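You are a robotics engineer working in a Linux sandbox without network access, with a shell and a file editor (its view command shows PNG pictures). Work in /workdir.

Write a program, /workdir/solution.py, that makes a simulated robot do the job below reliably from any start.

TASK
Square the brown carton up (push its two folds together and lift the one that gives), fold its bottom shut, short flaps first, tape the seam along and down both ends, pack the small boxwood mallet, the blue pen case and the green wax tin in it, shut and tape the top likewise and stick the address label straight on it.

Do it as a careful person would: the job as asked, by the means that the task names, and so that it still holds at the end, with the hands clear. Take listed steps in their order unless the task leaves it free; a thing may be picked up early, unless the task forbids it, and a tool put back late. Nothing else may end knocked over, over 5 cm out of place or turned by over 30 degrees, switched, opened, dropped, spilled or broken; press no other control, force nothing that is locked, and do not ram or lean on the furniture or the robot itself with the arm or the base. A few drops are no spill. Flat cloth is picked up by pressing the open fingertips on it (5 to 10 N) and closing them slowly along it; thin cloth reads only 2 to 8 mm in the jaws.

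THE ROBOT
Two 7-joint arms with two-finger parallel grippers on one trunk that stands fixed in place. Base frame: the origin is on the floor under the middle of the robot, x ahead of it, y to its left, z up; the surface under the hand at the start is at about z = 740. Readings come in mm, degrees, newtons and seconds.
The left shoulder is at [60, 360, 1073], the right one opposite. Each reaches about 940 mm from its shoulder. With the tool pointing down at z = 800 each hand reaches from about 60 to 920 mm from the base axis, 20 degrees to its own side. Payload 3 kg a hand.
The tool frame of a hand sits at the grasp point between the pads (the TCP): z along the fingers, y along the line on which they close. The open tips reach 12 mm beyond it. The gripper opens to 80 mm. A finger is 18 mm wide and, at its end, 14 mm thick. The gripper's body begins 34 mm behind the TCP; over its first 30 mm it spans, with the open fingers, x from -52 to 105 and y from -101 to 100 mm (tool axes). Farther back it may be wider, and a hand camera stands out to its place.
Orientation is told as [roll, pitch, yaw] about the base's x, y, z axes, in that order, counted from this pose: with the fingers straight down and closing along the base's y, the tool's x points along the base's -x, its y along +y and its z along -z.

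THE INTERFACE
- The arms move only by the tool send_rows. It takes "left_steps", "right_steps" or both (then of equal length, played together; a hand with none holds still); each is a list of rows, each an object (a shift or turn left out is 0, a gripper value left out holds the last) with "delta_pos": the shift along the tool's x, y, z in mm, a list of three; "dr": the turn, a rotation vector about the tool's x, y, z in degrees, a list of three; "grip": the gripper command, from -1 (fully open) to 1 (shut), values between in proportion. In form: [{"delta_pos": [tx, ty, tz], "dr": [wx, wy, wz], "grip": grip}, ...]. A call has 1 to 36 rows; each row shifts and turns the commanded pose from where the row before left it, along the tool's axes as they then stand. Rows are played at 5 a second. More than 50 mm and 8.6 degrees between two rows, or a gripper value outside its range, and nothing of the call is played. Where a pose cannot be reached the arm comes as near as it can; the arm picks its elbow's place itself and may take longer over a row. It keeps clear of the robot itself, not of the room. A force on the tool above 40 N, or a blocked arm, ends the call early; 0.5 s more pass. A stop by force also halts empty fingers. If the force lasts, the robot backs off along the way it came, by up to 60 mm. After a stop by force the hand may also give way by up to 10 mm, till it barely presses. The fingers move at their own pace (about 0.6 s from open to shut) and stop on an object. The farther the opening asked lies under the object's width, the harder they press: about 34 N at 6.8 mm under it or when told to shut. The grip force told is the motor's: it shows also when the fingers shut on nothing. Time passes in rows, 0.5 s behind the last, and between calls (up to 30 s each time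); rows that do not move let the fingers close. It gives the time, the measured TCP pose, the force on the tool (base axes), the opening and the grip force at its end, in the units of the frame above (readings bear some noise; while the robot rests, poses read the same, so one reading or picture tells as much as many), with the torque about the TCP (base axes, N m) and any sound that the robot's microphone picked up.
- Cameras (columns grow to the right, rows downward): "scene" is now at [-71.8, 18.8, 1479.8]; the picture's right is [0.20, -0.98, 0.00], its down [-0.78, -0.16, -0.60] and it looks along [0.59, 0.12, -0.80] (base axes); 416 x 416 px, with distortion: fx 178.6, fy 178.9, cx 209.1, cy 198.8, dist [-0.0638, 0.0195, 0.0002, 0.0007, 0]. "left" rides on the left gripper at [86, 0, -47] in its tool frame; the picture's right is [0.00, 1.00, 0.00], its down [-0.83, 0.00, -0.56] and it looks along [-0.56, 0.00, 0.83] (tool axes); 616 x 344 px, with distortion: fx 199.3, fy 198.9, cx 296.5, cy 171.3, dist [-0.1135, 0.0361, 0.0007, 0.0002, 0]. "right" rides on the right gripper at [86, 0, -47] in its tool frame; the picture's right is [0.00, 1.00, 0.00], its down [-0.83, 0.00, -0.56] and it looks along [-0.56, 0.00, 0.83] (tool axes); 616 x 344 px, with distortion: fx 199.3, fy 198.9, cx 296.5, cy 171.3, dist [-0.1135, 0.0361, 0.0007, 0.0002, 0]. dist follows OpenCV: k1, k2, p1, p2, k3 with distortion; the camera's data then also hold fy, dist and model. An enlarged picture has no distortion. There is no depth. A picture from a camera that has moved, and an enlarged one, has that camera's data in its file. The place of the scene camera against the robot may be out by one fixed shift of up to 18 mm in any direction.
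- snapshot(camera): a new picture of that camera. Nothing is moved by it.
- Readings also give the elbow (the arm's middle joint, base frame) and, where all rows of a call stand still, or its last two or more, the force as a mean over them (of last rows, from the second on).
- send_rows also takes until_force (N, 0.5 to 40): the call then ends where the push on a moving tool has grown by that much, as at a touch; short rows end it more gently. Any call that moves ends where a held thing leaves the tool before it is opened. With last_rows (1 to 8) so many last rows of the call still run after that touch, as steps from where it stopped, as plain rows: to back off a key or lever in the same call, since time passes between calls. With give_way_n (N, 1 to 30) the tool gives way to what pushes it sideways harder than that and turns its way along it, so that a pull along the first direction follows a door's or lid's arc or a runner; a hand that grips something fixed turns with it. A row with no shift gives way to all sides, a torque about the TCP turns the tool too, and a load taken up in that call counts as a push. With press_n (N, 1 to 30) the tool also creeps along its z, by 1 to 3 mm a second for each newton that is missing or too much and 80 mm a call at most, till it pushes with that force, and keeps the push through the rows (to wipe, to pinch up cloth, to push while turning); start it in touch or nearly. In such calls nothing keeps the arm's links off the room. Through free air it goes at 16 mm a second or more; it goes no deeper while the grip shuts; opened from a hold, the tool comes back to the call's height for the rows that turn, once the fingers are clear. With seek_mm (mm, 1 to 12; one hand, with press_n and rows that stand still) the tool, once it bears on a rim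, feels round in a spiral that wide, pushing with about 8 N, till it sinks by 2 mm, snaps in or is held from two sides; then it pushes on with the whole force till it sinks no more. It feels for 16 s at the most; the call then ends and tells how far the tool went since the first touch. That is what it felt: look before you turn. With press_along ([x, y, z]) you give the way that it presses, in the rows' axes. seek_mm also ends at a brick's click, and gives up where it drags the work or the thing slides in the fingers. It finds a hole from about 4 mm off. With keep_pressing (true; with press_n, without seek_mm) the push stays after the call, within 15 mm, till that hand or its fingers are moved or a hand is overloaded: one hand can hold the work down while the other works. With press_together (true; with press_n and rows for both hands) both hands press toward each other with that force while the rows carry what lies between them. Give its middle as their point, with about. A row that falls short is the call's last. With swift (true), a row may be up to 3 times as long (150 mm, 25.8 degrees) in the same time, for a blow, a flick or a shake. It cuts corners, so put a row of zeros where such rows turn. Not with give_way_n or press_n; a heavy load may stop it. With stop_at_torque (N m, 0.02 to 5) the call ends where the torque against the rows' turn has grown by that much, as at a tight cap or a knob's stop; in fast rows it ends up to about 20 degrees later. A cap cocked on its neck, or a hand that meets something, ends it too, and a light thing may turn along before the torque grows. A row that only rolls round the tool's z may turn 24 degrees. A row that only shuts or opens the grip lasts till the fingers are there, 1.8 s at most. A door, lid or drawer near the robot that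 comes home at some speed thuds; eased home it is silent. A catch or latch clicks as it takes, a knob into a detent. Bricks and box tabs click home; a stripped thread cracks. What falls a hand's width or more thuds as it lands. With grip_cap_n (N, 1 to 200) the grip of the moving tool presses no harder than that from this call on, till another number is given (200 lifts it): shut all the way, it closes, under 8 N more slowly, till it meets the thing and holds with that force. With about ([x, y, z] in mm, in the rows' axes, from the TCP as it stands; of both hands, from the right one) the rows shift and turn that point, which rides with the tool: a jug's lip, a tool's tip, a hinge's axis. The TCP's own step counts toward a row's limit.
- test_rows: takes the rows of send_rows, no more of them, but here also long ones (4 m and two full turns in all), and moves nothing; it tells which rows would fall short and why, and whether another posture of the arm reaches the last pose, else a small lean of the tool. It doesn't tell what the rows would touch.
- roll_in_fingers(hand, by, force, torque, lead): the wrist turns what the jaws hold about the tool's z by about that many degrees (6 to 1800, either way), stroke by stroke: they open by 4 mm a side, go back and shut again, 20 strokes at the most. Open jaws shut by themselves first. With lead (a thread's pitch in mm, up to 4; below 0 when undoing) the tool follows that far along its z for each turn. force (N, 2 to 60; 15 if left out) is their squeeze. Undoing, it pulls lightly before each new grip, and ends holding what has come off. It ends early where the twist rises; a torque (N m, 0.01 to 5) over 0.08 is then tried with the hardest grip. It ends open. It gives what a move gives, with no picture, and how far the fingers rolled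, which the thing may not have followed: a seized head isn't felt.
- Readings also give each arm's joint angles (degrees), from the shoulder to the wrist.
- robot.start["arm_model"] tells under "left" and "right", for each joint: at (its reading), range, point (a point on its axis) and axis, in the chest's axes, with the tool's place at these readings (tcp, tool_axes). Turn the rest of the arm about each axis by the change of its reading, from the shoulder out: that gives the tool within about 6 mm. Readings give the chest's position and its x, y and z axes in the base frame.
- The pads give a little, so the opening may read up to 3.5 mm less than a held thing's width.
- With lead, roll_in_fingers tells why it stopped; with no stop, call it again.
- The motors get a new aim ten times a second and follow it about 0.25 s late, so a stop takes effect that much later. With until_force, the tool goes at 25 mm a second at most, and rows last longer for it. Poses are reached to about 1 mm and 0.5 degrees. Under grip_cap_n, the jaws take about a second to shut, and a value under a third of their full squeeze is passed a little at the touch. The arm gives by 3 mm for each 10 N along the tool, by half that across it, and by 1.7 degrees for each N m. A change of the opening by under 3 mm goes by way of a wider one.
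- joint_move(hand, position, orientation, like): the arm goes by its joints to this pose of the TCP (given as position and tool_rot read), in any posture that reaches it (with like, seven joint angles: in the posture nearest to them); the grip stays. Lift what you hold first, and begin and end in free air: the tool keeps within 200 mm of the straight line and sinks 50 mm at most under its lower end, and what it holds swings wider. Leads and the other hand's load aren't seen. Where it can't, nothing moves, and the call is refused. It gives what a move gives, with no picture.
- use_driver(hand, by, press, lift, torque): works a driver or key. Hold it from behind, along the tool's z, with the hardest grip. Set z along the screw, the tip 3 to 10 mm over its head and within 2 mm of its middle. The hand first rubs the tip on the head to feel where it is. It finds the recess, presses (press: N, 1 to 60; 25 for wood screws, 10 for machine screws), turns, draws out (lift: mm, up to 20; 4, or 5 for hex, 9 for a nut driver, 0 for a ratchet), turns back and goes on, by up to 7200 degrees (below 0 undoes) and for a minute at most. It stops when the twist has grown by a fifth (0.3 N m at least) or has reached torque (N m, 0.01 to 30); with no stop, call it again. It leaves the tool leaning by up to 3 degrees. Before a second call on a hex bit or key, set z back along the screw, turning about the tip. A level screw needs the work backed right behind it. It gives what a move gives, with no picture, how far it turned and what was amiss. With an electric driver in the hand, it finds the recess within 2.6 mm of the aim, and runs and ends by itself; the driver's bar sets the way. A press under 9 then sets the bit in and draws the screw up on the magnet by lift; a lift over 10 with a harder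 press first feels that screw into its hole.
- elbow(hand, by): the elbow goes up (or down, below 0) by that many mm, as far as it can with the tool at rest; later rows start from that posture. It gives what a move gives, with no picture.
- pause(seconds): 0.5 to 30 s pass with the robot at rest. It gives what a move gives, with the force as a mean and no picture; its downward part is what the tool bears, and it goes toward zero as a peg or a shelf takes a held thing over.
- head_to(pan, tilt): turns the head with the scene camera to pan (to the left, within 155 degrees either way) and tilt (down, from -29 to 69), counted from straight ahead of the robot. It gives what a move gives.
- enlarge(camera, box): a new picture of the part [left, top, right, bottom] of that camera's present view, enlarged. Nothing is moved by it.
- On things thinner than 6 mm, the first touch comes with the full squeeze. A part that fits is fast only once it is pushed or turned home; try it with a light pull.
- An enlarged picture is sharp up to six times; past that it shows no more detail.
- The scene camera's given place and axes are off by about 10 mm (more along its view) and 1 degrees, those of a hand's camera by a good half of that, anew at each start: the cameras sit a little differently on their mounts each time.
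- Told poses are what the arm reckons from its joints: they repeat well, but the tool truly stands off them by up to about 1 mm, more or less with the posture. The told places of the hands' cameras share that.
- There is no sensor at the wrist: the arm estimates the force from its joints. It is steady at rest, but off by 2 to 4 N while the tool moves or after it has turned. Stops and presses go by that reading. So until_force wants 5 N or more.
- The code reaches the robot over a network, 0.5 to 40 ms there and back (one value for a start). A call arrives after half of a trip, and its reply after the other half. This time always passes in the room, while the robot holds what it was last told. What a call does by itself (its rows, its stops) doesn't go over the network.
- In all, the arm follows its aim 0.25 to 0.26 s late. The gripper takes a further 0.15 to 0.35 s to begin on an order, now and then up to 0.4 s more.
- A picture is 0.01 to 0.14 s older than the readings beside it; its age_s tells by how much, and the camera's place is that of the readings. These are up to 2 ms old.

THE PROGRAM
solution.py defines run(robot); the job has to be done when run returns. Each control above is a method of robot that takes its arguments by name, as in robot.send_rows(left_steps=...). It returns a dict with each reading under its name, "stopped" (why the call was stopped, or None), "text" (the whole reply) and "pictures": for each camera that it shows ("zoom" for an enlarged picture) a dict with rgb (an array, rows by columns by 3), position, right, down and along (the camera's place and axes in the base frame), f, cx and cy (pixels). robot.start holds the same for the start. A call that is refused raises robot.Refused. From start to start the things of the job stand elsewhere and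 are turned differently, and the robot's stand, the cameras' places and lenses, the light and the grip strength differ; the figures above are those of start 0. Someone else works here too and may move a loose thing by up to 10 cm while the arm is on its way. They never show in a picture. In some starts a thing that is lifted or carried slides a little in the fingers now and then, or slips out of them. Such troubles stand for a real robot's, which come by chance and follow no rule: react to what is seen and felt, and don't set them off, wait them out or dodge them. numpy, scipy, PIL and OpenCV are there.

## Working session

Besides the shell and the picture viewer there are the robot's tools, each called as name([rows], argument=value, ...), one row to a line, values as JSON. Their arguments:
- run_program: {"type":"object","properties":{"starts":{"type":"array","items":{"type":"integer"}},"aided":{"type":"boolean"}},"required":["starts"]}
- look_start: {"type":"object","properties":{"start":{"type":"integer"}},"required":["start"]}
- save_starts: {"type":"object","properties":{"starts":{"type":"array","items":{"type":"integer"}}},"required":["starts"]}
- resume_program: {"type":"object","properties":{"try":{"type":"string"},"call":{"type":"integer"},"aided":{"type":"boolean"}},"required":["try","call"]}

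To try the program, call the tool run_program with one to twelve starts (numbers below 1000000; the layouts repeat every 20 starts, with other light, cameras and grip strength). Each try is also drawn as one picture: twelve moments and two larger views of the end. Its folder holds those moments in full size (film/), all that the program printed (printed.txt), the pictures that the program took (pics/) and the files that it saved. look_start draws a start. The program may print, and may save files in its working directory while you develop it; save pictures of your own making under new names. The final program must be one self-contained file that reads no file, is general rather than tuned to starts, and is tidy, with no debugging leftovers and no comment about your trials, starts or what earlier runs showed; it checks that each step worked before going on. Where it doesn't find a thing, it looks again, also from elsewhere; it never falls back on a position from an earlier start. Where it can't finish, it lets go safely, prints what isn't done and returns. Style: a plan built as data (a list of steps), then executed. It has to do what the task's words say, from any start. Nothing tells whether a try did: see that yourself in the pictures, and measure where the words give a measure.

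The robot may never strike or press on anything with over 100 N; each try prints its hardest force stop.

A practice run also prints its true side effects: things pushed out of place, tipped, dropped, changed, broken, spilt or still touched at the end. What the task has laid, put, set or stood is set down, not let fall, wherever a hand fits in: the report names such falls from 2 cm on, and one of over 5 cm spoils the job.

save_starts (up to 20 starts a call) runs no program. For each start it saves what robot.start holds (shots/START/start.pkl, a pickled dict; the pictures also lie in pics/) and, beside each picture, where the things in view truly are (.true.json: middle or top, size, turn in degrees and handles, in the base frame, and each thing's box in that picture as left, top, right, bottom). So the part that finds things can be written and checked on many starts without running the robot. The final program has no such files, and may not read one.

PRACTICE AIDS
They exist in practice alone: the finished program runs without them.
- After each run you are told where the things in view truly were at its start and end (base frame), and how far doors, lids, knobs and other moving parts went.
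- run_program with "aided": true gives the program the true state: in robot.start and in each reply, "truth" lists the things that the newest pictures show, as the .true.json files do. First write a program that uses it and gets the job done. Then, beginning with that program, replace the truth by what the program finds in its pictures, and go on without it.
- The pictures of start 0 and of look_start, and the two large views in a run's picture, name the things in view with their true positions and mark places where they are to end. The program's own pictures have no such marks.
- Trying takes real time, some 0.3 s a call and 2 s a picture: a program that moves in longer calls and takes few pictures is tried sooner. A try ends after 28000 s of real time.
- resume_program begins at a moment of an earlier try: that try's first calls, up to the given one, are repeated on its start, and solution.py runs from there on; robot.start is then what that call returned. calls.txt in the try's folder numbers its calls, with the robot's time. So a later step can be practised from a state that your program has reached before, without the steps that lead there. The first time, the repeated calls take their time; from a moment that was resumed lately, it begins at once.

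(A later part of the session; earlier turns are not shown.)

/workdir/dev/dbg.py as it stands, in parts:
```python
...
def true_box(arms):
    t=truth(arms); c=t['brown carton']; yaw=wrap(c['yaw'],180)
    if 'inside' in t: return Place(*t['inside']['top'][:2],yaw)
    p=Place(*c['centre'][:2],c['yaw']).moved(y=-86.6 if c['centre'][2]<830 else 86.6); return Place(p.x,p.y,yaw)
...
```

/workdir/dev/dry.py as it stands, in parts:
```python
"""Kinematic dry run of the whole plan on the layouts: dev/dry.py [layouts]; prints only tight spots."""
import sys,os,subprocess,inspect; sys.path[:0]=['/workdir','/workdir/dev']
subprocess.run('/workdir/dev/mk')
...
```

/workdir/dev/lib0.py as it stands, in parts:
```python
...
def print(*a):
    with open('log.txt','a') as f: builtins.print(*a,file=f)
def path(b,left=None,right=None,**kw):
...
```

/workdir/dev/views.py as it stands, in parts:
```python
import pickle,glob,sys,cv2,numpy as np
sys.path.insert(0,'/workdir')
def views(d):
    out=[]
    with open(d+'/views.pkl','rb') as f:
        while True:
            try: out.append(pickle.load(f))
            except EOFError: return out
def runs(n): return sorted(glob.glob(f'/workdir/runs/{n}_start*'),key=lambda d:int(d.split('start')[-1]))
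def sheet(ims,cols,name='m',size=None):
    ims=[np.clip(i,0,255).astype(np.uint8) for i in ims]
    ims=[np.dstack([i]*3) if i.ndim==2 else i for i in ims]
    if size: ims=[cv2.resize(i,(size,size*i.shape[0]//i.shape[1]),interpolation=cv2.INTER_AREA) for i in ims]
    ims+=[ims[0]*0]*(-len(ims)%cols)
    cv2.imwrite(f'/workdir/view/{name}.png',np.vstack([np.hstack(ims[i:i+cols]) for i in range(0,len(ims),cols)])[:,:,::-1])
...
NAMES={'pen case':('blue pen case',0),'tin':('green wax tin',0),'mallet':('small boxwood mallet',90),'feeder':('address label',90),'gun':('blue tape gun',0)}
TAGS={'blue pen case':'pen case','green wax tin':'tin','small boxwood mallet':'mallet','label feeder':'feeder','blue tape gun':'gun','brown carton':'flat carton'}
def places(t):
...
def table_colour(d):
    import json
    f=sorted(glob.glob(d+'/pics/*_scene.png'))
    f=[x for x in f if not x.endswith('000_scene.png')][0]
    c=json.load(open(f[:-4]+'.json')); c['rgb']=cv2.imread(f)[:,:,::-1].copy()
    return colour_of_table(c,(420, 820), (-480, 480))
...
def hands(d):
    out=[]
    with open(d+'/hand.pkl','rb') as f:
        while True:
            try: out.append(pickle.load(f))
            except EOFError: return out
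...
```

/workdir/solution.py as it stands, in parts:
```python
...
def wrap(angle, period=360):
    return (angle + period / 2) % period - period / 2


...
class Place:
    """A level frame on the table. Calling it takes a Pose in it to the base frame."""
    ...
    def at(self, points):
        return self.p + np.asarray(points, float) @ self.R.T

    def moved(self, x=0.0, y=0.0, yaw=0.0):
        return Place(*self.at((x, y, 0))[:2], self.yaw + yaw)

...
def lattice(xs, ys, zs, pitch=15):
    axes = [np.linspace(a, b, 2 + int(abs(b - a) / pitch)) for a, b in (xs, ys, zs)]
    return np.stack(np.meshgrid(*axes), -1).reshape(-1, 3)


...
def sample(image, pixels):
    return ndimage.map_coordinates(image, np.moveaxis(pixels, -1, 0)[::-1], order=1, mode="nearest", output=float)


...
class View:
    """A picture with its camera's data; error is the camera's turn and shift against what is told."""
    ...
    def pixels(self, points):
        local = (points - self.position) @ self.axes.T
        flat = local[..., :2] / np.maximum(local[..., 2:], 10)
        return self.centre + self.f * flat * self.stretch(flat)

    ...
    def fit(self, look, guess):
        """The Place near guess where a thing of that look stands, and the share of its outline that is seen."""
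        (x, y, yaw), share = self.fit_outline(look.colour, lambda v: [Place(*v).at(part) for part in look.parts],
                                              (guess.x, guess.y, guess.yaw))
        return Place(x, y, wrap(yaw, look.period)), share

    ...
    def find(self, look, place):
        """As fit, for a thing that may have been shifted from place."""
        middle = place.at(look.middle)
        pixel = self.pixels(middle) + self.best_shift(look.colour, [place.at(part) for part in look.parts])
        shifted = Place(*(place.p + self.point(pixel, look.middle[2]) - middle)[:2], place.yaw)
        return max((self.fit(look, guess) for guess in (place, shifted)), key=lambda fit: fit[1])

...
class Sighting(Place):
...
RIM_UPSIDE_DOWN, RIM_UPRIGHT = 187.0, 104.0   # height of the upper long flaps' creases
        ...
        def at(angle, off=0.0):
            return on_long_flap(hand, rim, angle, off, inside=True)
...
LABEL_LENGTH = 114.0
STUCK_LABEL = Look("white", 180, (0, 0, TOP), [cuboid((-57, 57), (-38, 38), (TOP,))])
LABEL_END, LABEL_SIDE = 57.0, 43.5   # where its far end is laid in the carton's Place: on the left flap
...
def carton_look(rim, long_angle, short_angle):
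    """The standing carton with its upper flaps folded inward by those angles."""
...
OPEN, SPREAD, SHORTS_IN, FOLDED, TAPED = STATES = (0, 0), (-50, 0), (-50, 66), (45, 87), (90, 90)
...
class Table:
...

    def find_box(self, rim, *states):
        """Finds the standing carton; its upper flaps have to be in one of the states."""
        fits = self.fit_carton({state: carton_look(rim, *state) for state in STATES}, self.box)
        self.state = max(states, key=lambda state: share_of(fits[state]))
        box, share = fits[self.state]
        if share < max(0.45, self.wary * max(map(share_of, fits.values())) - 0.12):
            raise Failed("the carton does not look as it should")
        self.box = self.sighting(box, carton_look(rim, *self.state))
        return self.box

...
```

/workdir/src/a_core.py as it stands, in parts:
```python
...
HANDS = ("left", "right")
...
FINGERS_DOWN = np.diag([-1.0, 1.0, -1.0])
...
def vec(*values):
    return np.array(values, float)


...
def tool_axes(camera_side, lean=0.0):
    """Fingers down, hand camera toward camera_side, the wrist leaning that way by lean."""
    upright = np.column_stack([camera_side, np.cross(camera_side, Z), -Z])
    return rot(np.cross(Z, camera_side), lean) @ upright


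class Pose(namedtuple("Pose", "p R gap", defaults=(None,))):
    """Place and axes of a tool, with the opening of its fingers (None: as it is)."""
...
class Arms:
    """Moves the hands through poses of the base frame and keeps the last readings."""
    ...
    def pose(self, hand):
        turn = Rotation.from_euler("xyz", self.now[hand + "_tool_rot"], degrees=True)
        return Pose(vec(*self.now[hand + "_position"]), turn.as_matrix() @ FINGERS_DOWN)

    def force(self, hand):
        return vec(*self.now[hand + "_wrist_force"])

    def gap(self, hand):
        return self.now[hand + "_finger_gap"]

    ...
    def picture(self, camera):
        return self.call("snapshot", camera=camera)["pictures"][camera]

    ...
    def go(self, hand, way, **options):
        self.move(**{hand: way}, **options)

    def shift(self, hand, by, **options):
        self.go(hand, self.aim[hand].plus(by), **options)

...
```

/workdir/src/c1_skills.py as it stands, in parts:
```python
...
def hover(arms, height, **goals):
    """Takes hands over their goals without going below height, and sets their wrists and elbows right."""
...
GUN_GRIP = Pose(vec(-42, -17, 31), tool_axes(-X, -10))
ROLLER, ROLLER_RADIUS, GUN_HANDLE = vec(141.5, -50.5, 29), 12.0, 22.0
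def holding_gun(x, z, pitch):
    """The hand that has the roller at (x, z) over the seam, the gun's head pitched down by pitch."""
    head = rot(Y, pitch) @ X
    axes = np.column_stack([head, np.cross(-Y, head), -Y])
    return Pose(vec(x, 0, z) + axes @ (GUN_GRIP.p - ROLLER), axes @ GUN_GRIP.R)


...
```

```bash
cd /workdir && cat > /tmp/t1.py <<'E'
import sys; sys.path[:0]=['/workdir','/workdir/dev']
from views import *
import solution as so
for d in runs('059'):
    V=views(d); tc=table_colour(d)
    for x in V:
        t=x['truth']
        if 'find_box' not in x['fn'] or 'brown carton' not in t: continue
        c=t['brown carton']; up=c['centre'][2]<830
        p=Place(*c['centre'][:2],c['yaw']).moved(y=-86.6 if up else 86.6); p=Place(p.x,p.y,wrap(p.yaw,180))
        rim=RIM_UPRIGHT if up else RIM_UPSIDE_DOWN
        fl={k:v['now'] for k,v in t.items() if 'now' in v and 'flap' in k}
        key=[k for k in fl if ('top' if up else 'bottom') in k and 'front' in k][0]
        if abs(fl[key])<30 or fl[key]<0: continue
        v=View(x['picture'],x['error'],tc)
        st=TAPED if fl[key]>80 else FOLDED
        box,sh=v.find(carton_look(rim,*st),p)
        strips = [lattice((a, a + 50), (-6, 6), (rim + 2,) * 2, 4) for a in (-115, -55, 5, 65)]
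        strips.append(lattice((-124, -124), (-6, 6), (rim - 30, rim - 8), 4))
        tints = [[np.median(sample(v.hue[..., 0] - v.hue[..., 1], v.pixels(box.at(s + y * Y)))) for y in (0, -55, 55)] for s in strips]
        w=box.moved(LABEL_END - LABEL_LENGTH / 2, LABEL_SIDE); pl,ls=v.fit(STUCK_LABEL,w)
        print(d[-2:],x['n'],'up' if up else 'dn',round(fl[key]),np.array([a for a,*b in tints]),np.array([a-np.mean(b) for a,*b in tints]), ('label %.2f'%ls,(pl.p-w.p)[:2],round(wrap(pl.yaw-w.yaw,180),1)) if up and st==TAPED else '')
E
python3 /tmp/t1.py
```

```text
t0 156 dn 49 [0.42 0.44 0.52 0.44 0.46] [-0.02 -0.01  0.06 -0.02  0.01] 
t0 209 dn 90 [1.17 1.18 1.18 1.2  1.05] [0.74 0.73 0.73 0.75 0.6 ] 
t0 211 dn 90 [1.17 1.19 1.19 1.2  1.05] [0.74 0.74 0.74 0.75 0.6 ] 
t0 343 up 47 [0.43 0.13 0.39 0.44 0.45] [-0.01 -0.32 -0.07 -0.01  0.  ] 
t0 398 up 90 [1.17 1.18 1.2  1.21 0.92] [0.74 0.73 0.75 0.76 0.47] ('label 0.25', array([-0.68,  5.09]), -0.7)
t0 400 up 90 [1.17 1.19 1.19 1.19 0.92] [0.73 0.74 0.74 0.74 0.47] ('label 0.25', array([-0.71,  5.25]), -0.7)
t0 435 up 90 [1.17 1.16 1.17 1.2  0.91] [0.73 0.98 0.98 0.76 0.46] ('label 1.00', array([-2.77, -0.51]), -0.1)
t1 172 dn 49 [0.44 0.71 0.49 0.44 0.46] [-0.02  0.25  0.03 -0.02 -0.01] 
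t2 156 dn 49 [0.42 0.51 0.43 0.44 0.43] [-0.01  0.05 -0.02 -0.02 -0.  ] 
t2 207 dn 90 [1.18 1.19 1.18 1.19 0.97] [0.74 0.74 0.74 0.74 0.53] 
t2 209 dn 90 [1.18 1.18 1.19 1.18 0.98] [0.74 0.73 0.74 0.73 0.54] 
t5 151 dn 48 [0.42 0.66 0.42 0.43 0.45] [-0.02  0.22 -0.02 -0.02 -0.01] 
t5 203 dn 90 [1.19 1.19 1.2  0.45 1.27] [0.76 0.75 0.76 0.01 0.83] 
t5 205 dn 90 [1.19 1.19 1.2  0.44 1.26] [0.76 0.75 0.76 0.   0.81] 
t5 339 up 48 [0.42 0.21 0.35 0.43 0.45] [-0.02 -0.23 -0.1  -0.02  0.01] 
t5 390 up 90 [1.18 1.2  1.21 1.21 0.9 ] [0.75 0.75 0.77 0.77 0.46] ('label 0.26', array([-0.03, 18.31]), 0.0)
t5 392 up 90 [1.19 1.2  1.21 1.21 0.9 ] [0.75 0.76 0.77 0.77 0.46] ('label 0.26', array([-0.03, 18.37]), -0.1)
t5 427 up 90 [1.19 1.18 1.17 1.21 0.9 ] [0.75 1.   0.99 0.78 0.46] ('label 0.74', array([-3.71, -0.97]), -0.2)
t8 156 dn 49 [0.43 0.55 0.43 0.44 0.46] [-0.01  0.09 -0.03 -0.02 -0.  ] 
t8 206 dn 90 [1.17 1.17 1.19 1.19 1.02] [0.73 0.72 0.74 0.74 0.56] 
t8 208 dn 90 [1.17 1.17 1.18 1.19 1.03] [0.73 0.73 0.73 0.74 0.57] 
t8 346 up 48 [0.43 0.26 0.42 0.45 0.46] [-0.02 -0.2  -0.04 -0.02  0.01] 
t8 399 up 90 [1.17 1.17 1.19 1.19 0.89] [0.73 0.73 0.74 0.74 0.43] ('label 0.25', array([-0.04, 18.28]), 0.1)
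t8 401 up 90 [1.16 1.17 1.19 1.2  0.89] [0.73 0.73 0.74 0.75 0.43] ('label 0.25', array([-0.04, 18.21]), 0.1)
t8 435 up 90 [1.17 1.13 1.15 1.19 0.89] [0.73 0.97 0.96 0.74 0.43] ('label 0.82', array([-0.77, -1.95]), 0.1)
```

```bash
cd /workdir && cat > /tmp/t2.py <<'E'
import sys; sys.path[:0]=['/workdir','/workdir/dev']
from views import *
ims=[]
for s,ns in ((5,(203,427)),(8,(206,435))):
    V=views(f'runs/059_start{s}')
    ims+=[x['picture']['rgb'] for x in V if x['n'] in ns]
sheet(ims,2,size=520)
E
python3 /tmp/t2.py; dev/sum 059 'tape|feel' 5 | sed -n 1,45p
```

```text
5: 45 feel t50 l[623,291,781] F[0,0,-1] g80
5: 46 feel t51 l[623,291,780] F[-1,-1,0] g80
5: 47 feel t52 l[623,291,778] F[-1,0,-1] g80
5: 48 feel t54 l[623,291,777] F[0,0,-1] g80
5: 49 feel t55 l[623,291,777] F[-1,0,2] g80
5: 50 feel t56 l[623,291,776] F[-3,0,7] g80
5: 51 feel t57 l[623,291,776] F[-4,1,10] g80
5: 65 feel t79 l[554,-36,768] F[1,1,1] g30
5: 66 feel t80 l[554,-36,767] F[1,0,1] g30
5: 67 feel t82 l[554,-36,766] F[0,-1,2] g30
5: 68 feel t83 l[554,-36,766] F[-2,0,5] g29
5: 69 feel t84 r[528,-225,768] F[-2,0,-3] g30
5: 70 feel t86 r[528,-224,768] F[-3,-1,0] g30
5: 71 feel t87 r[528,-224,767] F[-4,-2,4] g30
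5: confirm taped card [5.2,1.3,0.1] 0.58
5: confirm taped card [-0.5,-0.7,-0.5] 0.66
5: confirm taped card [-1.8,0.0,-0.3] 0.39
5: confirm taped card [0.3,-0.1,0.0] 0.79
5: == tape the bottom
5: confirm taped card [0.7,0.3,0.1] 0.49
5: 168 run_tape t344 lF[1,-1,14] r[704,-11,1070] F[2,0,-3] g22
5: 170 run_tape t347 lF[0,0,13] r[683,-11,1070] F[7,2,-3] g22 ft:1
5: 171 run_tape t349 lF[0,-1,14] r[683,-11,1111] F[5,1,-2] g22
5: 172 run_tape t352 lF[1,0,12] r[642,-10,1130] F[3,3,-6] g22
5: 173 feel_for_top t353 lF[1,0,13] r[640,-11,1132] F[2,2,-5] g22
5: 174 feel_for_top t354 lF[1,0,13] r[641,-11,1131] F[4,2,-5] g22
5: 175 feel_for_top t355 lF[1,0,13] r[641,-11,1129] F[3,2,-5] g22
5: 176 feel_for_top t357 lF[1,0,13] r[641,-10,1128] F[3,1,-4] g22
5: 177 feel_for_top t358 lF[1,0,14] r[640,-10,1126] F[2,2,-4] g22
5: 178 feel_for_top t359 lF[1,0,14] r[640,-10,1124] F[3,3,-3] g22
5: 179 run_tape t361 lF[0,1,14] r[588,-11,1124] F[4,1,-4] g22
5: 180 run_tape t363 l[471,-8,967] F[2,0,-1] g60 C[548,77,876]y180t90 bb:89 bt:1 fb:89 ft:1 heard: rip
5: 181 run_tape t364 l[451,11,1018] F[2,-1,-1] g60
5: 183 run_tape t371 l[573,68,959] F[1,1,-1] g80
5: 184 run_tape t373 l[572,52,944] F[-2,0,15] g80 fb:90
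5: 185 run_tape t378 lF[-2,-1,14] r[317,-11,1086] F[5,0,0] g22 bb:90 heard: rip, rip, rip
5: 186 run_tape t381 lF[-1,-1,14] r[296,-12,1070] F[2,0,-5] g22 C[549,77,876]y180t90
5: 187 run_tape t382 lF[2,-2,14] r[305,-11,1068] F[-2,2,-6] g22 C[549,78,876]y-180t90 heard: rip
5: 188 run_tape t385 lF[-1,0,14] r[305,-11,1027] F[-1,0,-5] g22 heard: rip
5: 189 run_tape t387 lF[-1,0,14] r[318,-11,1036] F[-1,2,-4] g22 C[550,78,876]y-180t90 heard: snap
5: 190 run_tape t388 lF[-1,1,15] r[320,-11,1053] F[4,2,-5] g22
5: 191 run_tape t389 l[573,53,997] F[1,-1,-1] g80 r[321,-11,1172] F[4,2,-5] g22 C[549,78,876]y-180t90
5: 192 run_tape t392 r[514,-162,1194] F[3,2,-3] g22
5: confirm taped card [0.3,-0.0,-0.0] 0.83
5: confirm taped card [0.8,1.2,0.5] 0.53
```

View /workdir/view/m.png

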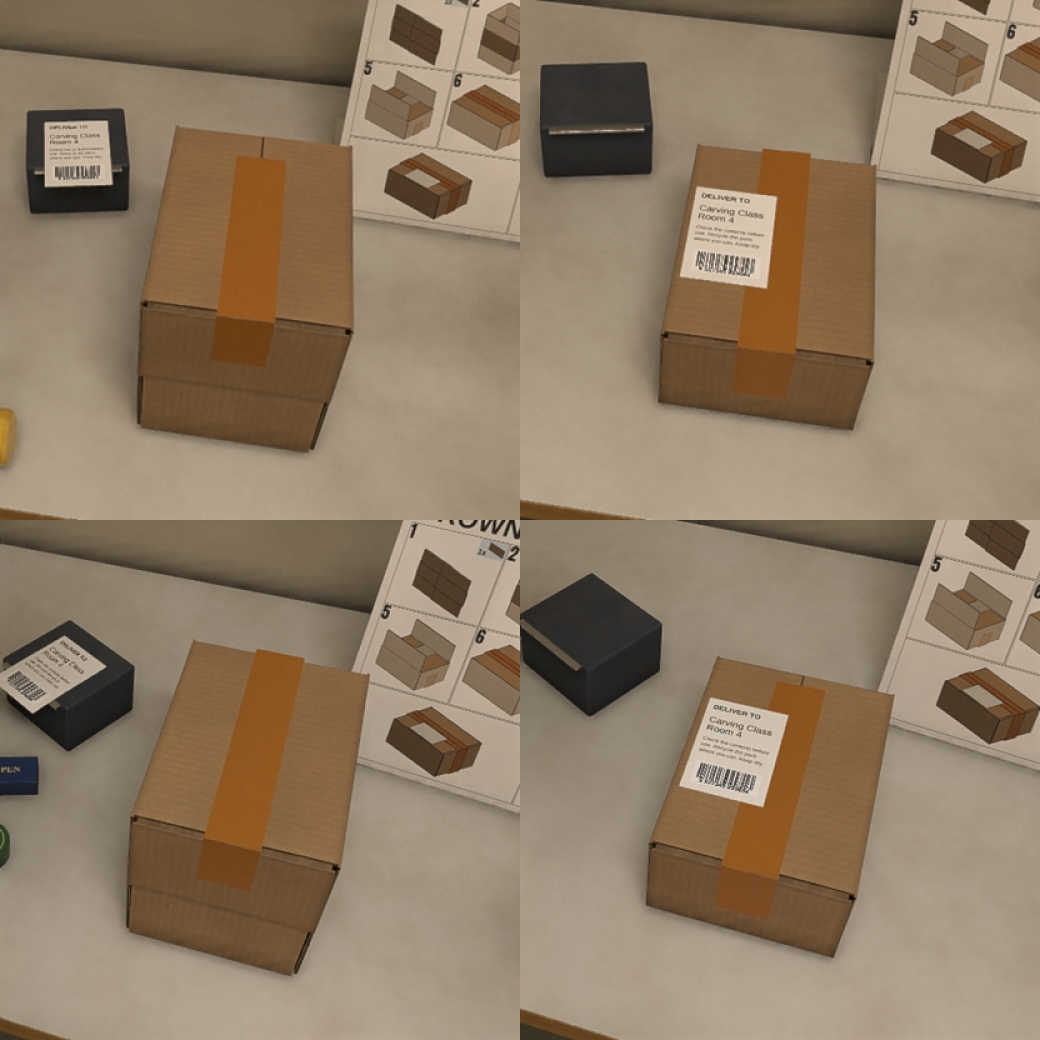

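```bash
cd /workdir; cat > /tmp/t3.py <<'E'
import sys,json,re; sys.path[:0]=['/workdir','/workdir/dev']
import numpy as np
from views import *
for d in runs(sys.argv[1]):
    R=[json.loads(l) for l in open(d+'/replies.jsonl')]
    L=[l.split() for l in open(d+'/log.txt') if l[0].isdigit()]
    ns=[(int(l[0]),l[1]) for l in L if l[1] in('run_tape','feel_for_top')]
    groups=[]
    for n,f in ns:
        if not groups or n-groups[-1][-1][0]>10: groups.append([])
        groups[-1].append((n,f))
    for g in groups:
        o=[]; last=max(i for i,(n,f) in enumerate(g) if f=='feel_for_top')
        for i,(n,f) in enumerate(g[:last+2]):
            if 4<i<last: continue
            r=R[n-1]; t={x['name']:x for x in r['truth']}
            c=t.get('brown carton')
            if not c: o.append('?'); continue
            up=c['centre'][2]<830; p=Place(*c['centre'][:2],c['yaw']).moved(y=-86.6 if up else 86.6); p=Place(p.x,p.y,wrap(p.yaw,180))
            rim=RIM_UPRIGHT if up else RIM_UPSIDE_DOWN
            Rt=Rotation.from_euler('xyz',r['right_tool_rot'],degrees=True).as_matrix()@FINGERS_DOWN
            axes=Rt@GUN_GRIP.R.T
            roller=np.array(r['right_position'])+axes@(ROLLER-GUN_GRIP.p)
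            q=(roller-p.p)@p.R
            gt=t.get('blue tape gun'); cen=((np.array(gt['centre'])-r['right_position'])@axes+GUN_GRIP.p).round(1) if gt else ''
            o.append(f"x{q[0]-135.75:.1f},z{q[2]-rim-13.75:.1f} F{np.round(np.array(r['right_wrist_force'])@p.R,1)[::2]}{' rip' if 'rip' in r['tail'] else ''}"+(f" c{cen}" if i in(0,2,last+1) else ''))
        print(d[-2:],g[0][0],' | '.join(o))
E
python3 /tmp/t3.py 059; python3 -c "
import json
r=[json.loads(l) for l in open('/workdir/runs/059_start5/replies.jsonl')][170]
print([t for t in r['truth'] if 'gun' in t['name'] or 'tape' in t['name']]); print([t['name'] for t in r['truth']])"
```

```text
t0 173 x14.7,z-58.0 F[ 1.9 -0.6] c[ 1.   0.5 28.8] | x-1.1,z-58.1 F[6.  0.2] | x-1.5,z-18.2 F[5.5 0.3] rip c[ 1.5  0.9 28.7] | x-14.8,z4.3 F[ 2.5 -0.7] rip | x-16.3,z6.2 F[ 2.8 -0.1] | x-13.3,z-1.4 F[4.  3.4] | x-65.0,z0.5 F[4.4 8.7] rip c[ 1.5 -0.2 29. ]
t0 360 x17.8,z-58.3 F[ 2.7 -0.2] c[-1.2  0.4 30.2] | x-0.2,z-57.7 F[4.8 0.2] | x-0.5,z-17.6 F[4.7 0. ] c[-1.1  0.5 29.4] | x-13.4,z4.3 F[ 3.  -1.5] | x-14.4,z6.6 F[ 3.  -0.1] | x-11.8,z-4.6 F[3.1 3.5] | x-63.1,z-2.3 F[3.2 8.2] rip c[-0.4  0.  29.8]
t1 189 x16.6,z-58.1 F[-0.2 -0.7] c[-0.   0.7 28.7] | x-1.8,z-58.0 F[ 1.8 -1.1] | x-2.3,z-18.0 F[ 1.8 -1.6] c[ 0.3  0.4 28.7] | x-14.0,z4.4 F[-0.3 -1.2] | x-15.0,z6.5 F[ 0.1 -1.9] | x-14.0,z-2.3 F[1.4 1.3] | x-65.2,z-0.7 F[0.7 9.2] rip c[ 0.7  1.  28.4]
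t2 173 x14.4,z-58.9 F[  4.4 -10. ] c[ 1.3  0.7 28.9] | x-2.1,z-58.2 F[ 9.3 -9.9] | x-2.3,z-19.1 F[  6.7 -11.3] c[ 1.5  0.7 28.5] | x-17.4,z3.5 F[ 4.8 -9.5] rip | x-18.5,z5.2 F[  4.1 -10.2] | x-16.6,z0.5 F[ 5.1 -6.6] | x-68.9,z0.9 F[ 6.6 -3.5] rip c[ 1.1  0.4 28.4]
t5 168 x17.2,z-57.0 F[ 2.5 -2.8] c[-1.1 -0.  28.2] | x-0.9,z-57.0 F[ 6.7 -3.1] | x-1.1,z-16.5 F[ 4.8 -2.2] c[-1.1  0.6 28.7] | x-12.8,z5.8 F[ 3.4 -6.1] | x-14.1,z7.5 F[ 2.4 -5.4] | x-14.3,z-0.1 F[ 2.6 -2.8] | x-66.5,z-0.8 F[ 3.5 -3.7] c[-0.8  0.1 28.3]
t5 356 x18.5,z-59.0 F[ 2.2 -3.1] c[-0.   0.5 28.1] | x0.5,z-58.7 F[ 5.5 -3.8] | x0.1,z-19.2 F[ 7.  -3.5] c[ 0.   0.5 28.7] | x-12.9,z3.3 F[ 3.  -4.7] | x-12.9,z5.6 F[ 3.1 -4.5] | x-11.8,z-3.0 F[ 2.5 -1.7] | x-62.8,z-1.3 F[3.8 4.5] rip c[ 0.8  0.3 28.8]
t8 172 x17.4,z-57.7 F[ 1.6 -0.4] c[-0.6  0.7 28.7] | x-0.9,z-58.7 F[ 5.4 -3.2] | x-1.3,z-19.3 F[ 4.3 -1.9] c[-0.9  0.6 28.3] | x-13.2,z3.5 F[ 3.7 -1.2] | x-14.8,z5.5 F[ 2.8 -2.5] | x-13.9,z-2.5 F[3.  0.1] | x-64.8,z-1.2 F[4.4 5.7] rip c[-0.9  1.  28.5]
t8 363 x18.9,z-57.7 F[ 1.1 -1.3] c[-1.6  0.9 29.1] | x-0.3,z-57.2 F[ 4.5 -2.4] | x-0.8,z-18.1 F[ 3.8 -0.9] c[-0.9  0.5 28.8] | x-12.5,z5.1 F[ 1.3 -1.2] | x-12.6,z7.0 F[ 1.4 -2.1] | x-13.5,z-3.9 F[2.5 0.7] | x-63.5,z-2.7 F[1.4 6.2] rip c[-0.8 -0.1 28.6]
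[{'name': 'blue tape gun', 'centre': [708.0, -8.0, 1074.0], 'size': [307.0, 125.0, 58.0], 'yaw': 3.0, 'tilt': 91, 'foot_top_z': [911.0, 1237.0], 'handles': [[673.0, -9.0, 1162.0]]}]
['brown carton', 'small boxwood mallet', 'brown carton inside', 'blue pen case', 'green wax tin', 'address label', 'brown carton right bottom flap', 'blue tape gun', 'brown carton front bottom flap', 'brown carton back bottom flap', 'brown carton right wall', 'brown carton back wall', 'brown carton left bottom flap', 'brown carton right top flap', 'brown carton front top flap', 'brown carton back top flap']
```

```bash
cd /workdir && cat > /tmp/t2.py <<'E'
import sys; sys.path[:0]=['/workdir','/workdir/dev']
from views import *
ims=[]
for s in (0,2,5,8):
    V=views(f'runs/059_start{s}')
    c=[x for x in V if 'find_box' in x['fn'] and 'brown carton' in x['truth'] and x['truth']['brown carton']['centre'][2]<830 ]
    ims+=[c[0]['picture']['rgb']]
sheet(ims,2,size=480)
E
python3 /tmp/t2.py
```

```text
(no output)
```

View /workdir/view/m.png

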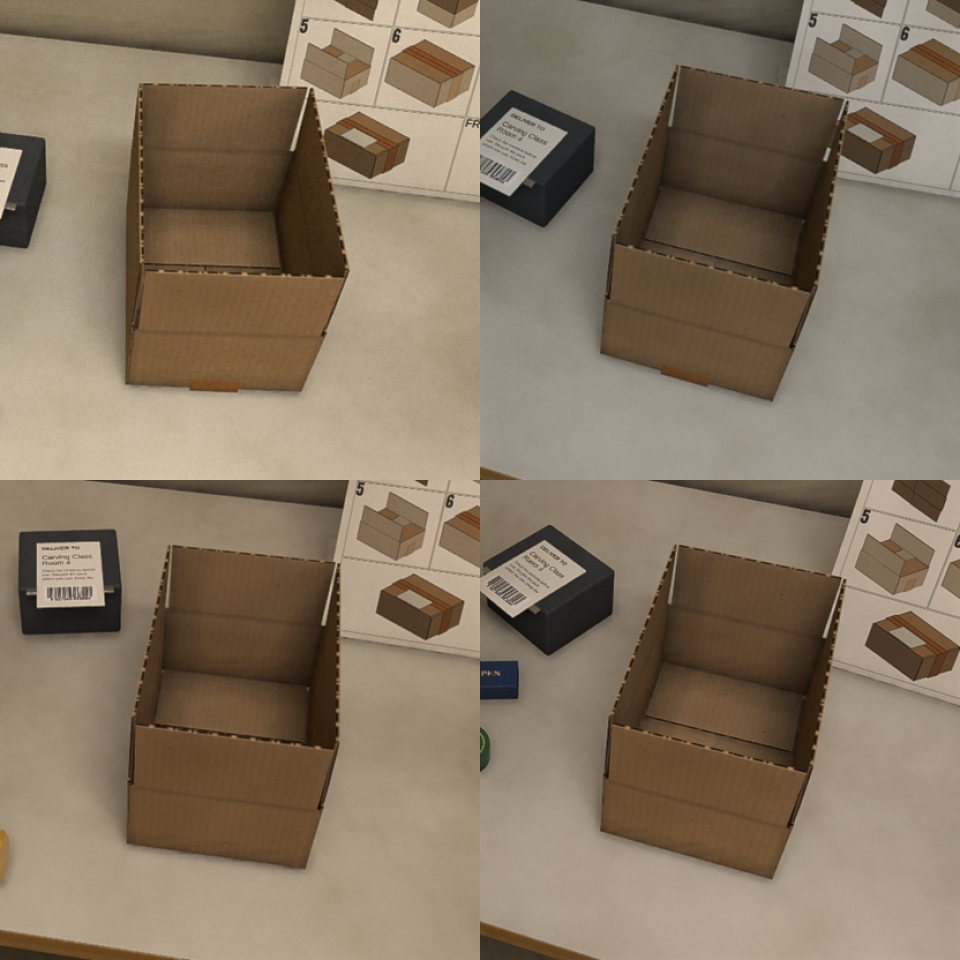

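```bash
cd /workdir; cat > /tmp/t3.py <<'E'
import sys,json,re; sys.path[:0]=['/workdir','/workdir/dev']
import numpy as np
from views import *
for d in runs(sys.argv[1]):
    R=[json.loads(l) for l in open(d+'/replies.jsonl')]
    L=[l.split() for l in open(d+'/log.txt') if l[0].isdigit()]
    ns=[(int(l[0]),l[1]) for l in L if l[1] in('run_tape','feel_for_top')]
    groups=[]
    for n,f in ns:
        if not groups or n-groups[-1][-1][0]>10: groups.append([])
        groups[-1].append((n,f))
    for g in groups:
        o=[]
        for i,(n,f) in enumerate(g):
            r=R[n-1]
            o.append(f"{'f' if f[0]=='f' else ''}{r['right_wrist_torque'][1]:.2f}{'r'*r['tail'].count('rip')}{'S' if 'snap' in r['tail'] else ''}")
        print(d[-2:],g[0][0],'grip %.0f'%R[g[0][0]]['right_finger_force'],' '.join(o))
E
python3 /tmp/t3.py 059; ls runs | tail -30 | tr '\n' ' '; ls runs/037*/pics | tail -12; cat dev/gunlog.py
```

```text
053_start16 053_start17 053_start18 053_start19 054_start0 054_start6 055_start0 055_start6 055_start8 055_start9 056_start0 057_start0 057_start1 057_start2 057_start3 057_start4 057_start5 057_start6 057_start7 057_start8 057_start9 058_start5 059_start0 059_start1 059_start2 059_start3 059_start5 059_start7 059_start8 059_start9 130_scene.json
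130_scene.png
131_zoom.json
131_zoom.png
135_zoom.json
135_zoom.png
143_zoom.json
143_zoom.png
145_scene.json
145_scene.png
161_zoom.json
161_zoom.png
import json,sys,numpy as np
from scipy.spatial.transform import Rotation as R
for i,l in enumerate(open(sys.argv[1]+'/replies.jsonl'),1):
    r=json.loads(l)
    g=[t for t in r.get('truth',[]) if 'gun' in t['name']]
    if g and 'right_position' in r and 15<r['right_finger_gap']<45 and r['call']=='send_rows' and 'handles' in g[0]:
        M=R.from_euler('xyz',r['right_tool_rot'],degrees=True).as_matrix()@np.diag([-1,1,-1]); p=np.array(r['right_position'])
        print(i,r['right_position'],'c',(M.T@(g[0]['centre']-p)).round(1),'h',(M.T@(g[0]['handles'][0]-p)).round(1),'F',r['right_wrist_force'],'T',r['right_wrist_torque'],r['right_finger_gap'],r['right_finger_force'])Traceback (most recent call last):
  File "/tmp/t3.py", line 17, in <module>
    print(d[-2:],g[0][0],'grip %.0f'%R[g[0][0]]['right_finger_force'],' '.join(o))
                                     ~~~~~~~~~~^^^^^^^^^^^^^^^^^^^^^^
KeyError: 'right_finger_force'
```

```bash
cd /workdir && sed -i "s/R\[g\[0\]\[0\]\]\['right_finger_force'\]/R[g[0][0]-1]['right_finger_force']/" /tmp/t3.py && python3 /tmp/t3.py 059; ls runs | grep -E '^0(3|4)' | tr '\n' ' '; for r in 031 032 033 034 035 036; do ls runs/${r}_*/pics | grep png | tr '\n' ' ' | cut -c1-400; echo; done
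```

```text
t0 173 grip 34 0.33 -0.23 -0.28r 0.29r f0.24 f0.24 f0.29 f0.30 f0.31 f0.20 f-0.03 -0.22r -0.19 -0.09 0.18 0.08 -0.56rrr 0.30 0.97r 0.99r 1.01S 0.40 0.43 0.39
t0 360 grip 34 0.35 -0.08 -0.27 0.30 f0.27 f0.34 f0.31 f0.33 f0.33 f0.31 f0.24 f0.17 f-0.13 -0.05rr -0.04 -0.02 0.05 0.02 -0.68rrr 0.29 1.06r 1.08rrS 1.00S 0.32 0.28 0.30
t1 189 grip 32 0.47 -0.04 -0.12 0.38 f0.52 f0.37 f0.36 f0.38 f0.51 f0.39 f0.37 f0.05 -0.19rr -0.15 -0.02 -0.03 -0.03 -0.37rrr 0.64 1.03r 1.06r 0.89S 0.46 0.24 0.39
t2 173 grip 29 0.33 -0.26 -0.29 0.34r f0.29 f0.32 f0.32 f0.35 f0.07 -0.06r 0.18 0.19 0.17 0.09 0.03rrr 0.62 1.10r 0.94 0.91 0.79S 0.43 0.47 0.42
t5 168 grip 36 0.39 -0.25 -0.27 0.33 f0.31 f0.30 f0.28 f0.26 f0.29 f0.31 0.39 0.24r 0.13 0.27 0.21 -0.14rrr 0.65 1.48r 1.29r 1.00S 0.46 0.44 0.41
t5 356 grip 36 0.35 -0.12 -0.11 0.46 f0.43 f0.42 f0.37 f0.37 f0.41 f0.36 f0.15 -0.08rr -0.03 0.04 0.06 0.03 -0.03rrr 0.57 1.43r 1.28rrS 1.39S 0.57 0.49 0.39
t8 172 grip 38 -0.32 -0.95 -1.13 -0.37 f-0.41 f-0.34 f-0.39 f-0.45 f-0.30 f-0.58 f-0.59 -0.79rr -0.77 -0.86 -0.70 -0.77 -0.84rrr -0.21 0.59r 0.51r 0.35S -0.23 -0.34 -0.60
t8 363 grip 38 -0.52 -0.71 -0.71 -0.51 f-0.42 f-0.36 f-0.51 f-0.42 f-0.42 f-0.33 f-0.62 f-0.39 -0.82r -0.70 -0.77 -0.33 -0.64 -0.90rrrr 0.05 0.68r 0.66rrS 0.46S -0.30 -0.18 -0.53
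030_start0 031_start0 032_start0 033_start0 034_start0 035_start0 036_start0 037_start0 038_start0 039_start0 040_start0 041_start0 042_start0 043_start0 044_start0 045_start0 046_start0 047_start0 048_start0 049_start0 126_scene.png 139_scene.png 140_zoom.png 149_zoom.png 155_zoom.png 

157_zoom.png 158_scene.png 163_zoom.png 164_scene.png 165_zoom.png 166_scene.png 

151_scene.png 172_scene.png 173_zoom.png 180_zoom.png 183_zoom.png 185_zoom.png 186_zoom.png 

152_scene.png 171_scene.png 172_zoom.png 176_zoom.png 179_zoom.png 182_zoom.png 184_zoom.png 186_zoom.png 189_zoom.png 

054_scene.png 062_scene.png 096_scene.png 117_scene.png 118_zoom.png 128_zoom.png 

101_scene.png 125_scene.png 126_zoom.png 130_zoom.png 
```

```bash
cd /workdir && cat > /tmp/t2.py <<'E'
import sys; sys.path[:0]=['/workdir','/workdir/dev']
from views import *
import json
ims=[]
for s in (0,5):
    V=views(f'runs/059_start{s}')
    for x in V:
        t=x['truth']
        if 'blue tape gun' in t and 'follow' in x['fn']:
            v=View(x['picture'],x['error'])
            if np.linalg.norm(v.pixels(np.array(t['blue tape gun']['centre']))-v.shape[0]/2)<120: ims.append(x['picture']['rgb']); break
H=[x for x in hands('runs/059_start0') if x['cam']=='right']
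a=np.hstack([cv2.resize(i,(616,616)) for i in ims]); b=np.hstack([x['picture']['rgb'] for x in H[:2]])
cv2.imwrite('view/m.png',np.vstack([a,b])[:,:,::-1])
for d in runs('059')+runs('057'):
    R=[json.loads(l) for l in open(d+'/replies.jsonl')]
    print(d[-10:],[max(r.get(h+'_finger_force',0) for r in R) for h in HANDS],end='; ')
E
python3 /tmp/t2.py
```

```text
059_start0 [34.6, 34.7]; 059_start1 [32.3, 32.4]; 059_start2 [29.5, 29.8]; 059_start3 [23.3, 0.2]; 059_start5 [36.7, 36.9]; 059_start7 [39.2, 0.2]; 059_start8 [38.4, 38.5]; 059_start9 [25.2, 25.5]; 057_start0 [34.7, 34.6]; 057_start1 [32.3, 0.6]; 057_start2 [29.2, 0.2]; 057_start3 [23.4, 0.2]; 057_start4 [0.8, 0.2]; 057_start5 [35.8, 0.6]; 057_start6 [24.3, 24.4]; 057_start7 [38.8, 1.6]; 057_start8 [4.1, 38.9]; 057_start9 [1.0, 0.2]; 
```

View /workdir/view/m.png

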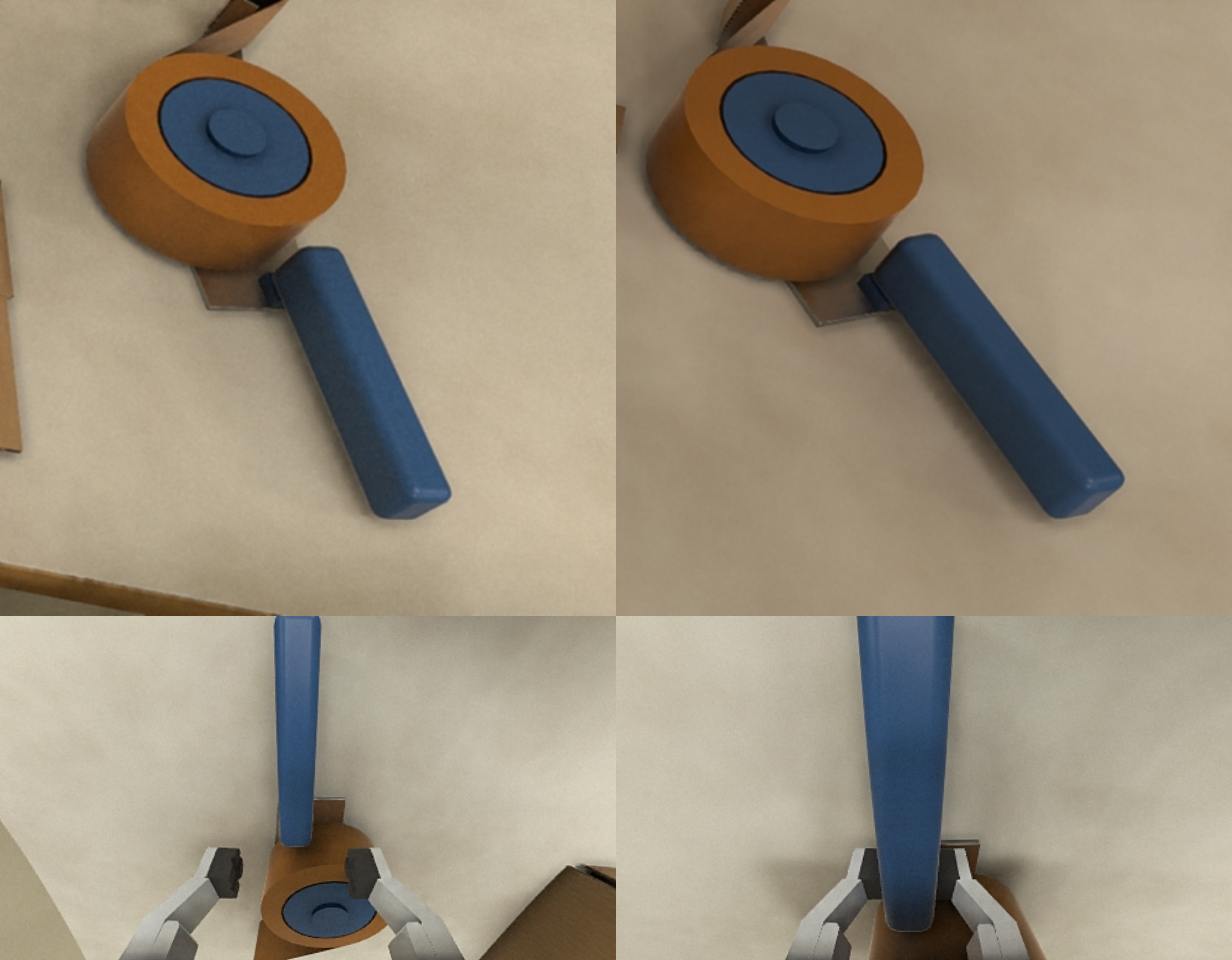

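```bash
cd /workdir && cat > /tmp/x1.py <<'E'
def gunstate(arms,box,rim):
    now=arms.pose('right'); axes=now.R@GUN_GRIP.R.T
    q=(now.p+axes@(ROLLER-GUN_GRIP.p)-box.p)@box.R
    g=T(arms).get('blue tape gun'); c=T(arms).get('brown carton')
    loc=lambda p:((vec(*p)-now.p)@axes+GUN_GRIP.p)[:2].round(1)
    return f"x{q[0]-135.75:.1f} z{q[2]-rim:.1f} T{arms.now['right_wrist_torque'][1]:.2f} F{arms.force('right')[::2]} lF{arms.force('left')[::2]} gap{arms.gap('right')} {arms.now['right_finger_force']:.0f}N c{loc(g['centre'])} h{loc(g['handles'][0])} C{c['centre'][0]} {arms.heard}"
def look_far(arms,box,rim):
    arms.shift('left',80*Z)
    p=box(Pose(vec(150,150,rim+40),tool_axes(X,25),80))
    hover(arms,rim+90,left=p); arms.go('left',p,dwell=2)
    arms.picture('left')
def _run(robot):
    arms=Arms(robot); box=true_box(arms); rim=RIM_UPSIDE_DOWN; wall=135.75
    gun=lambda x,z,p:box(holding_gun(x,z,p))
    z=rim-62
    arms.go('right',gun(wall+6,z,82),step=5,dwell=3); print(gunstate(arms,box,rim))
    for d in (2,4,6,8,10,12,14,17):
        arms.heard.clear()
        arms.go('right',gun(wall-d,z,82),step=3,dwell=3); print(d,gunstate(arms,box,rim))
        z+=6
        arms.go('right',gun(wall-d,z,82),step=6,dwell=3); print('  up',gunstate(arms,box,rim))
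    arms.go('right',gun(wall+2,z,82),step=3,dwell=3); print(gunstate(arms,box,rim))
    look_far(arms,box,rim)
E
dev/mk /tmp/x1.py
```

```text
(no output)
```

resume_program(try="059_start5", call=169, aided=true)

```text
start 5: the program ran to its end; ended at 380 s after 22 calls; force stops 1, the hardest at 55 N; side effects: order gun is still touched; picture: runs/060_start5/film.png
truly, at the start (base frame, mm): brown carton middle [561.0, -48.0, 742.0], turned -106.0 degrees; small boxwood mallet middle [375.0, 287.0, 765.0], turned 3.0 degrees; brown carton inside top [519.0, -35.0, 828.0], turned -106.0 degrees; blue pen case middle [613.0, 202.0, 752.0], turned 44.0 degrees; green wax tin middle [481.0, 262.0, 752.0], turned 55.0 degrees; address label middle [742.0, 199.0, 815.0], turned -77.0 degrees; brown carton front bottom flap middle [471.0, -21.0, 742.0], turned to 0.0 degrees (shut 90.0, open 0.0); brown carton left bottom flap middle [485.0, 11.0, 749.0], turned to 0.0 degrees (shut 90.0, open 0.0); brown carton back bottom flap middle [423.0, -184.0, 752.0], turned to 0.0 degrees (shut 90.0, open 0.0); label feeder middle [767.0, 204.0, 777.0], turned -77.0 degrees; brown carton left wall middle [571.0, -14.0, 749.0], turned to 2.0 degrees (shut 90.0, open 0.0); brown carton back wall middle [513.0, -211.0, 752.0], turned to 178.0 degrees (shut 90.0, open 0.0); brown carton left top flap middle [658.0, -39.0, 749.0], turned to 0.0 degrees (shut 90.0, open 0.0); brown carton front top flap middle [651.0, -74.0, 742.0], turned to 0.0 degrees (shut 90.0, open 0.0); brown carton back top flap middle [603.0, -237.0, 752.0], turned to 0.0 degrees (shut 90.0, open 0.0)
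truly, at the end (base frame, mm): brown carton middle [549.0, 77.0, 876.0], turned 180.0 degrees; small boxwood mallet middle [375.0, 287.0, 765.0], turned 3.0 degrees; brown carton inside top [549.0, -9.0, 921.0], turned 180.0 degrees; blue pen case middle [605.0, 306.0, 752.0], turned 31.0 degrees; green wax tin middle [481.0, 262.0, 752.0], turned 55.0 degrees; address label middle [742.0, 199.0, 815.0], turned -77.0 degrees; blue tape gun middle [730.0, -13.0, 1055.0], turned -4.0 degrees; brown carton front bottom flap middle [549.0, 44.0, 955.0], turned to 50.2 degrees (shut 90.0, open 0.0); brown carton left bottom flap middle [628.0, -10.0, 925.0], turned to 87.3 degrees (shut 90.0, open 0.0); brown carton back bottom flap middle [549.0, -63.0, 955.0], turned to 50.1 degrees (shut 90.0, open 0.0); brown carton right bottom flap middle [470.0, -9.0, 925.0], turned to 87.3 degrees (shut 90.0, open 0.0); brown carton left wall middle [671.0, -10.0, 876.0], turned to 89.9 degrees (shut 90.0, open 0.0); brown carton back wall middle [549.0, -96.0, 876.0], turned to 90.1 degrees (shut 90.0, open 0.0); brown carton right wall middle [427.0, -9.0, 876.0], turned to 89.9 degrees (shut 90.0, open 0.0); brown carton front top flap middle [549.0, 77.0, 783.0], turned to 1.1 degrees (shut 90.0, open 0.0); brown carton left top flap middle [671.0, -10.0, 787.0], turned to 0.0 degrees (shut 90.0, open 0.0)
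truly, parts that move: brown carton front bottom flap turns from 90 (shut) to 0 (open) degrees: 0 at the start, -49.9 to 90.3 on the way, 50.2 at the end; brown carton left bottom flap turns from 90 (shut) to 0 (open) degrees: 0 at the start, 0 to 107.7 on the way, 87.3 at the end; brown carton back bottom flap turns from 90 (shut) to 0 (open) degrees: 0 at the start, -49.9 to 90.3 on the way, 50.1 at the end; brown carton left wall turns from 90 (shut) to 0 (open) degrees: 2 at the start, 2 to 135 on the way, 89.9 at the end; brown carton back wall turns from 90 (shut) to 0 (open) degrees: 178 at the start, 45 to 178 on the way, 90.1 at the end; brown carton left top flap turns from 90 (shut) to 0 (open) degrees: 0 at the start, 0 to 0 on the way, 0 at the end; brown carton front top flap turns from 90 (shut) to 0 (open) degrees: 0 at the start, 0 to 2.6 on the way, 1.1 at the end; brown carton back top flap turns from 90 (shut) to 0 (open) degrees: 0 at the start, -0.5 to 1.7 on the way, 1.6 at the end
x5.4 z-62.0 T0.24 F[ 3.  -2.8] lF[ 0.6 13.2] gap21.8 36N c[-0.8  0.6] h[-95.1 -16.5] C550.0 []
2 x-0.6 z-61.7 T-0.05 F[ 6.1 -2.8] lF[ 0.  13.9] gap21.8 36N c[-1.4 -0.3] h[-94.8 -16.8] C550.0 []
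  up x-0.4 z-55.9 T0.03 F[ 3.1 -2.1] lF[ 0.  13.6] gap21.8 36N c[-1.7 -0.4] h[-95.1 -17. ] C550.0 []
4 x-1.0 z-55.4 T-0.17 F[ 4.  -3.8] lF[-0.4 12.9] gap21.8 36N c[-0.8  0.2] h[-94.5 -16.6] C550.0 []
  up x-1.1 z-50.0 T-0.19 F[ 5.7 -5.6] lF[ 0.2 13.1] gap21.8 36N c[-1.4  0.3] h[-94.1 -16.7] C550.0 []
6 x-1.0 z-50.0 T-0.53 F[ 7.  -5.1] lF[ 0.3 13.6] gap21.8 36N c[-1.2 -0.3] h[-94.3 -17.4] C550.0 ['rip']
  up x-1.3 z-43.9 T-0.59 F[ 8.5 -4.9] lF[ 0.4 13.9] gap21.8 36N c[-1.1  0. ] h[-94.1 -17. ] C550.0 ['rip']
8 x-1.4 z-43.5 T-0.73 F[ 8.7 -4.9] lF[-0.5 13.7] gap21.8 36N c[-1.6 -0.1] h[-94.9 -17.6] C550.0 []
  up x-1.7 z-37.8 T-0.60 F[ 6.8 -3.1] lF[ 0.4 13.4] gap21.8 36N c[-0.9  0. ] h[-94.1 -17.6] C550.0 ['rip']
10 x-2.3 z-37.7 T-0.71 F[ 8.5 -3. ] lF[ 0.2 13.8] gap22.0 36N c[-1.6  0.5] h[-95.1 -17.7] C550.0 []
  up x-3.5 z-31.6 T-0.73 F[ 7.7 -4.9] lF[ 0.4 13.7] gap22.0 36N c[-1.4  1.4] h[-95.  -17.9] C550.0 []
12 x-4.4 z-31.1 T-0.80 F[ 8.7 -4.2] lF[-0.8 14.1] gap22.0 36N c[-1.   0.6] h[-94.7 -18.5] C549.0 []
  up x-4.6 z-25.4 T-0.73 F[ 8.7 -3.5] lF[ 0.6 13.2] gap22.2 36N c[-1.2  0.7] h[-94.  -18.6] C549.0 []
14 x-6.4 z-25.4 T-0.89 F[10.5 -2.6] lF[ 0.7 13.7] gap22.4 36N c[-1.2  0.9] h[-93.9 -18.3] C549.0 []
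  up x-7.0 z-19.9 T-0.86 F[10.3 -5.5] lF[ 0.3 14. ] gap22.4 36N c[-1.7  1.2] h[-94.6 -19.1] C549.0 []
17 x-9.5 z-19.1 T-0.82 F[10.3 -4.1] lF[-0.6 14.1] gap22.6 36N c[-1.7  2.1] h[-93.8 -19.2] C549.0 []
  up x-9.7 z-13.1 T-0.86 F[10.3 -5. ] lF[ 0.5 14.4] gap22.6 36N c[-1.6  2.3] h[-93.9 -19.8] C549.0 ['rip']
x1.1 z-13.3 T0.37 F[ 2.7 -5.1] lF[ 0.7 14.8] gap21.8 36N c[-0.1  0.5] h[-93.4 -16.9] C549.0 ['rip']
```

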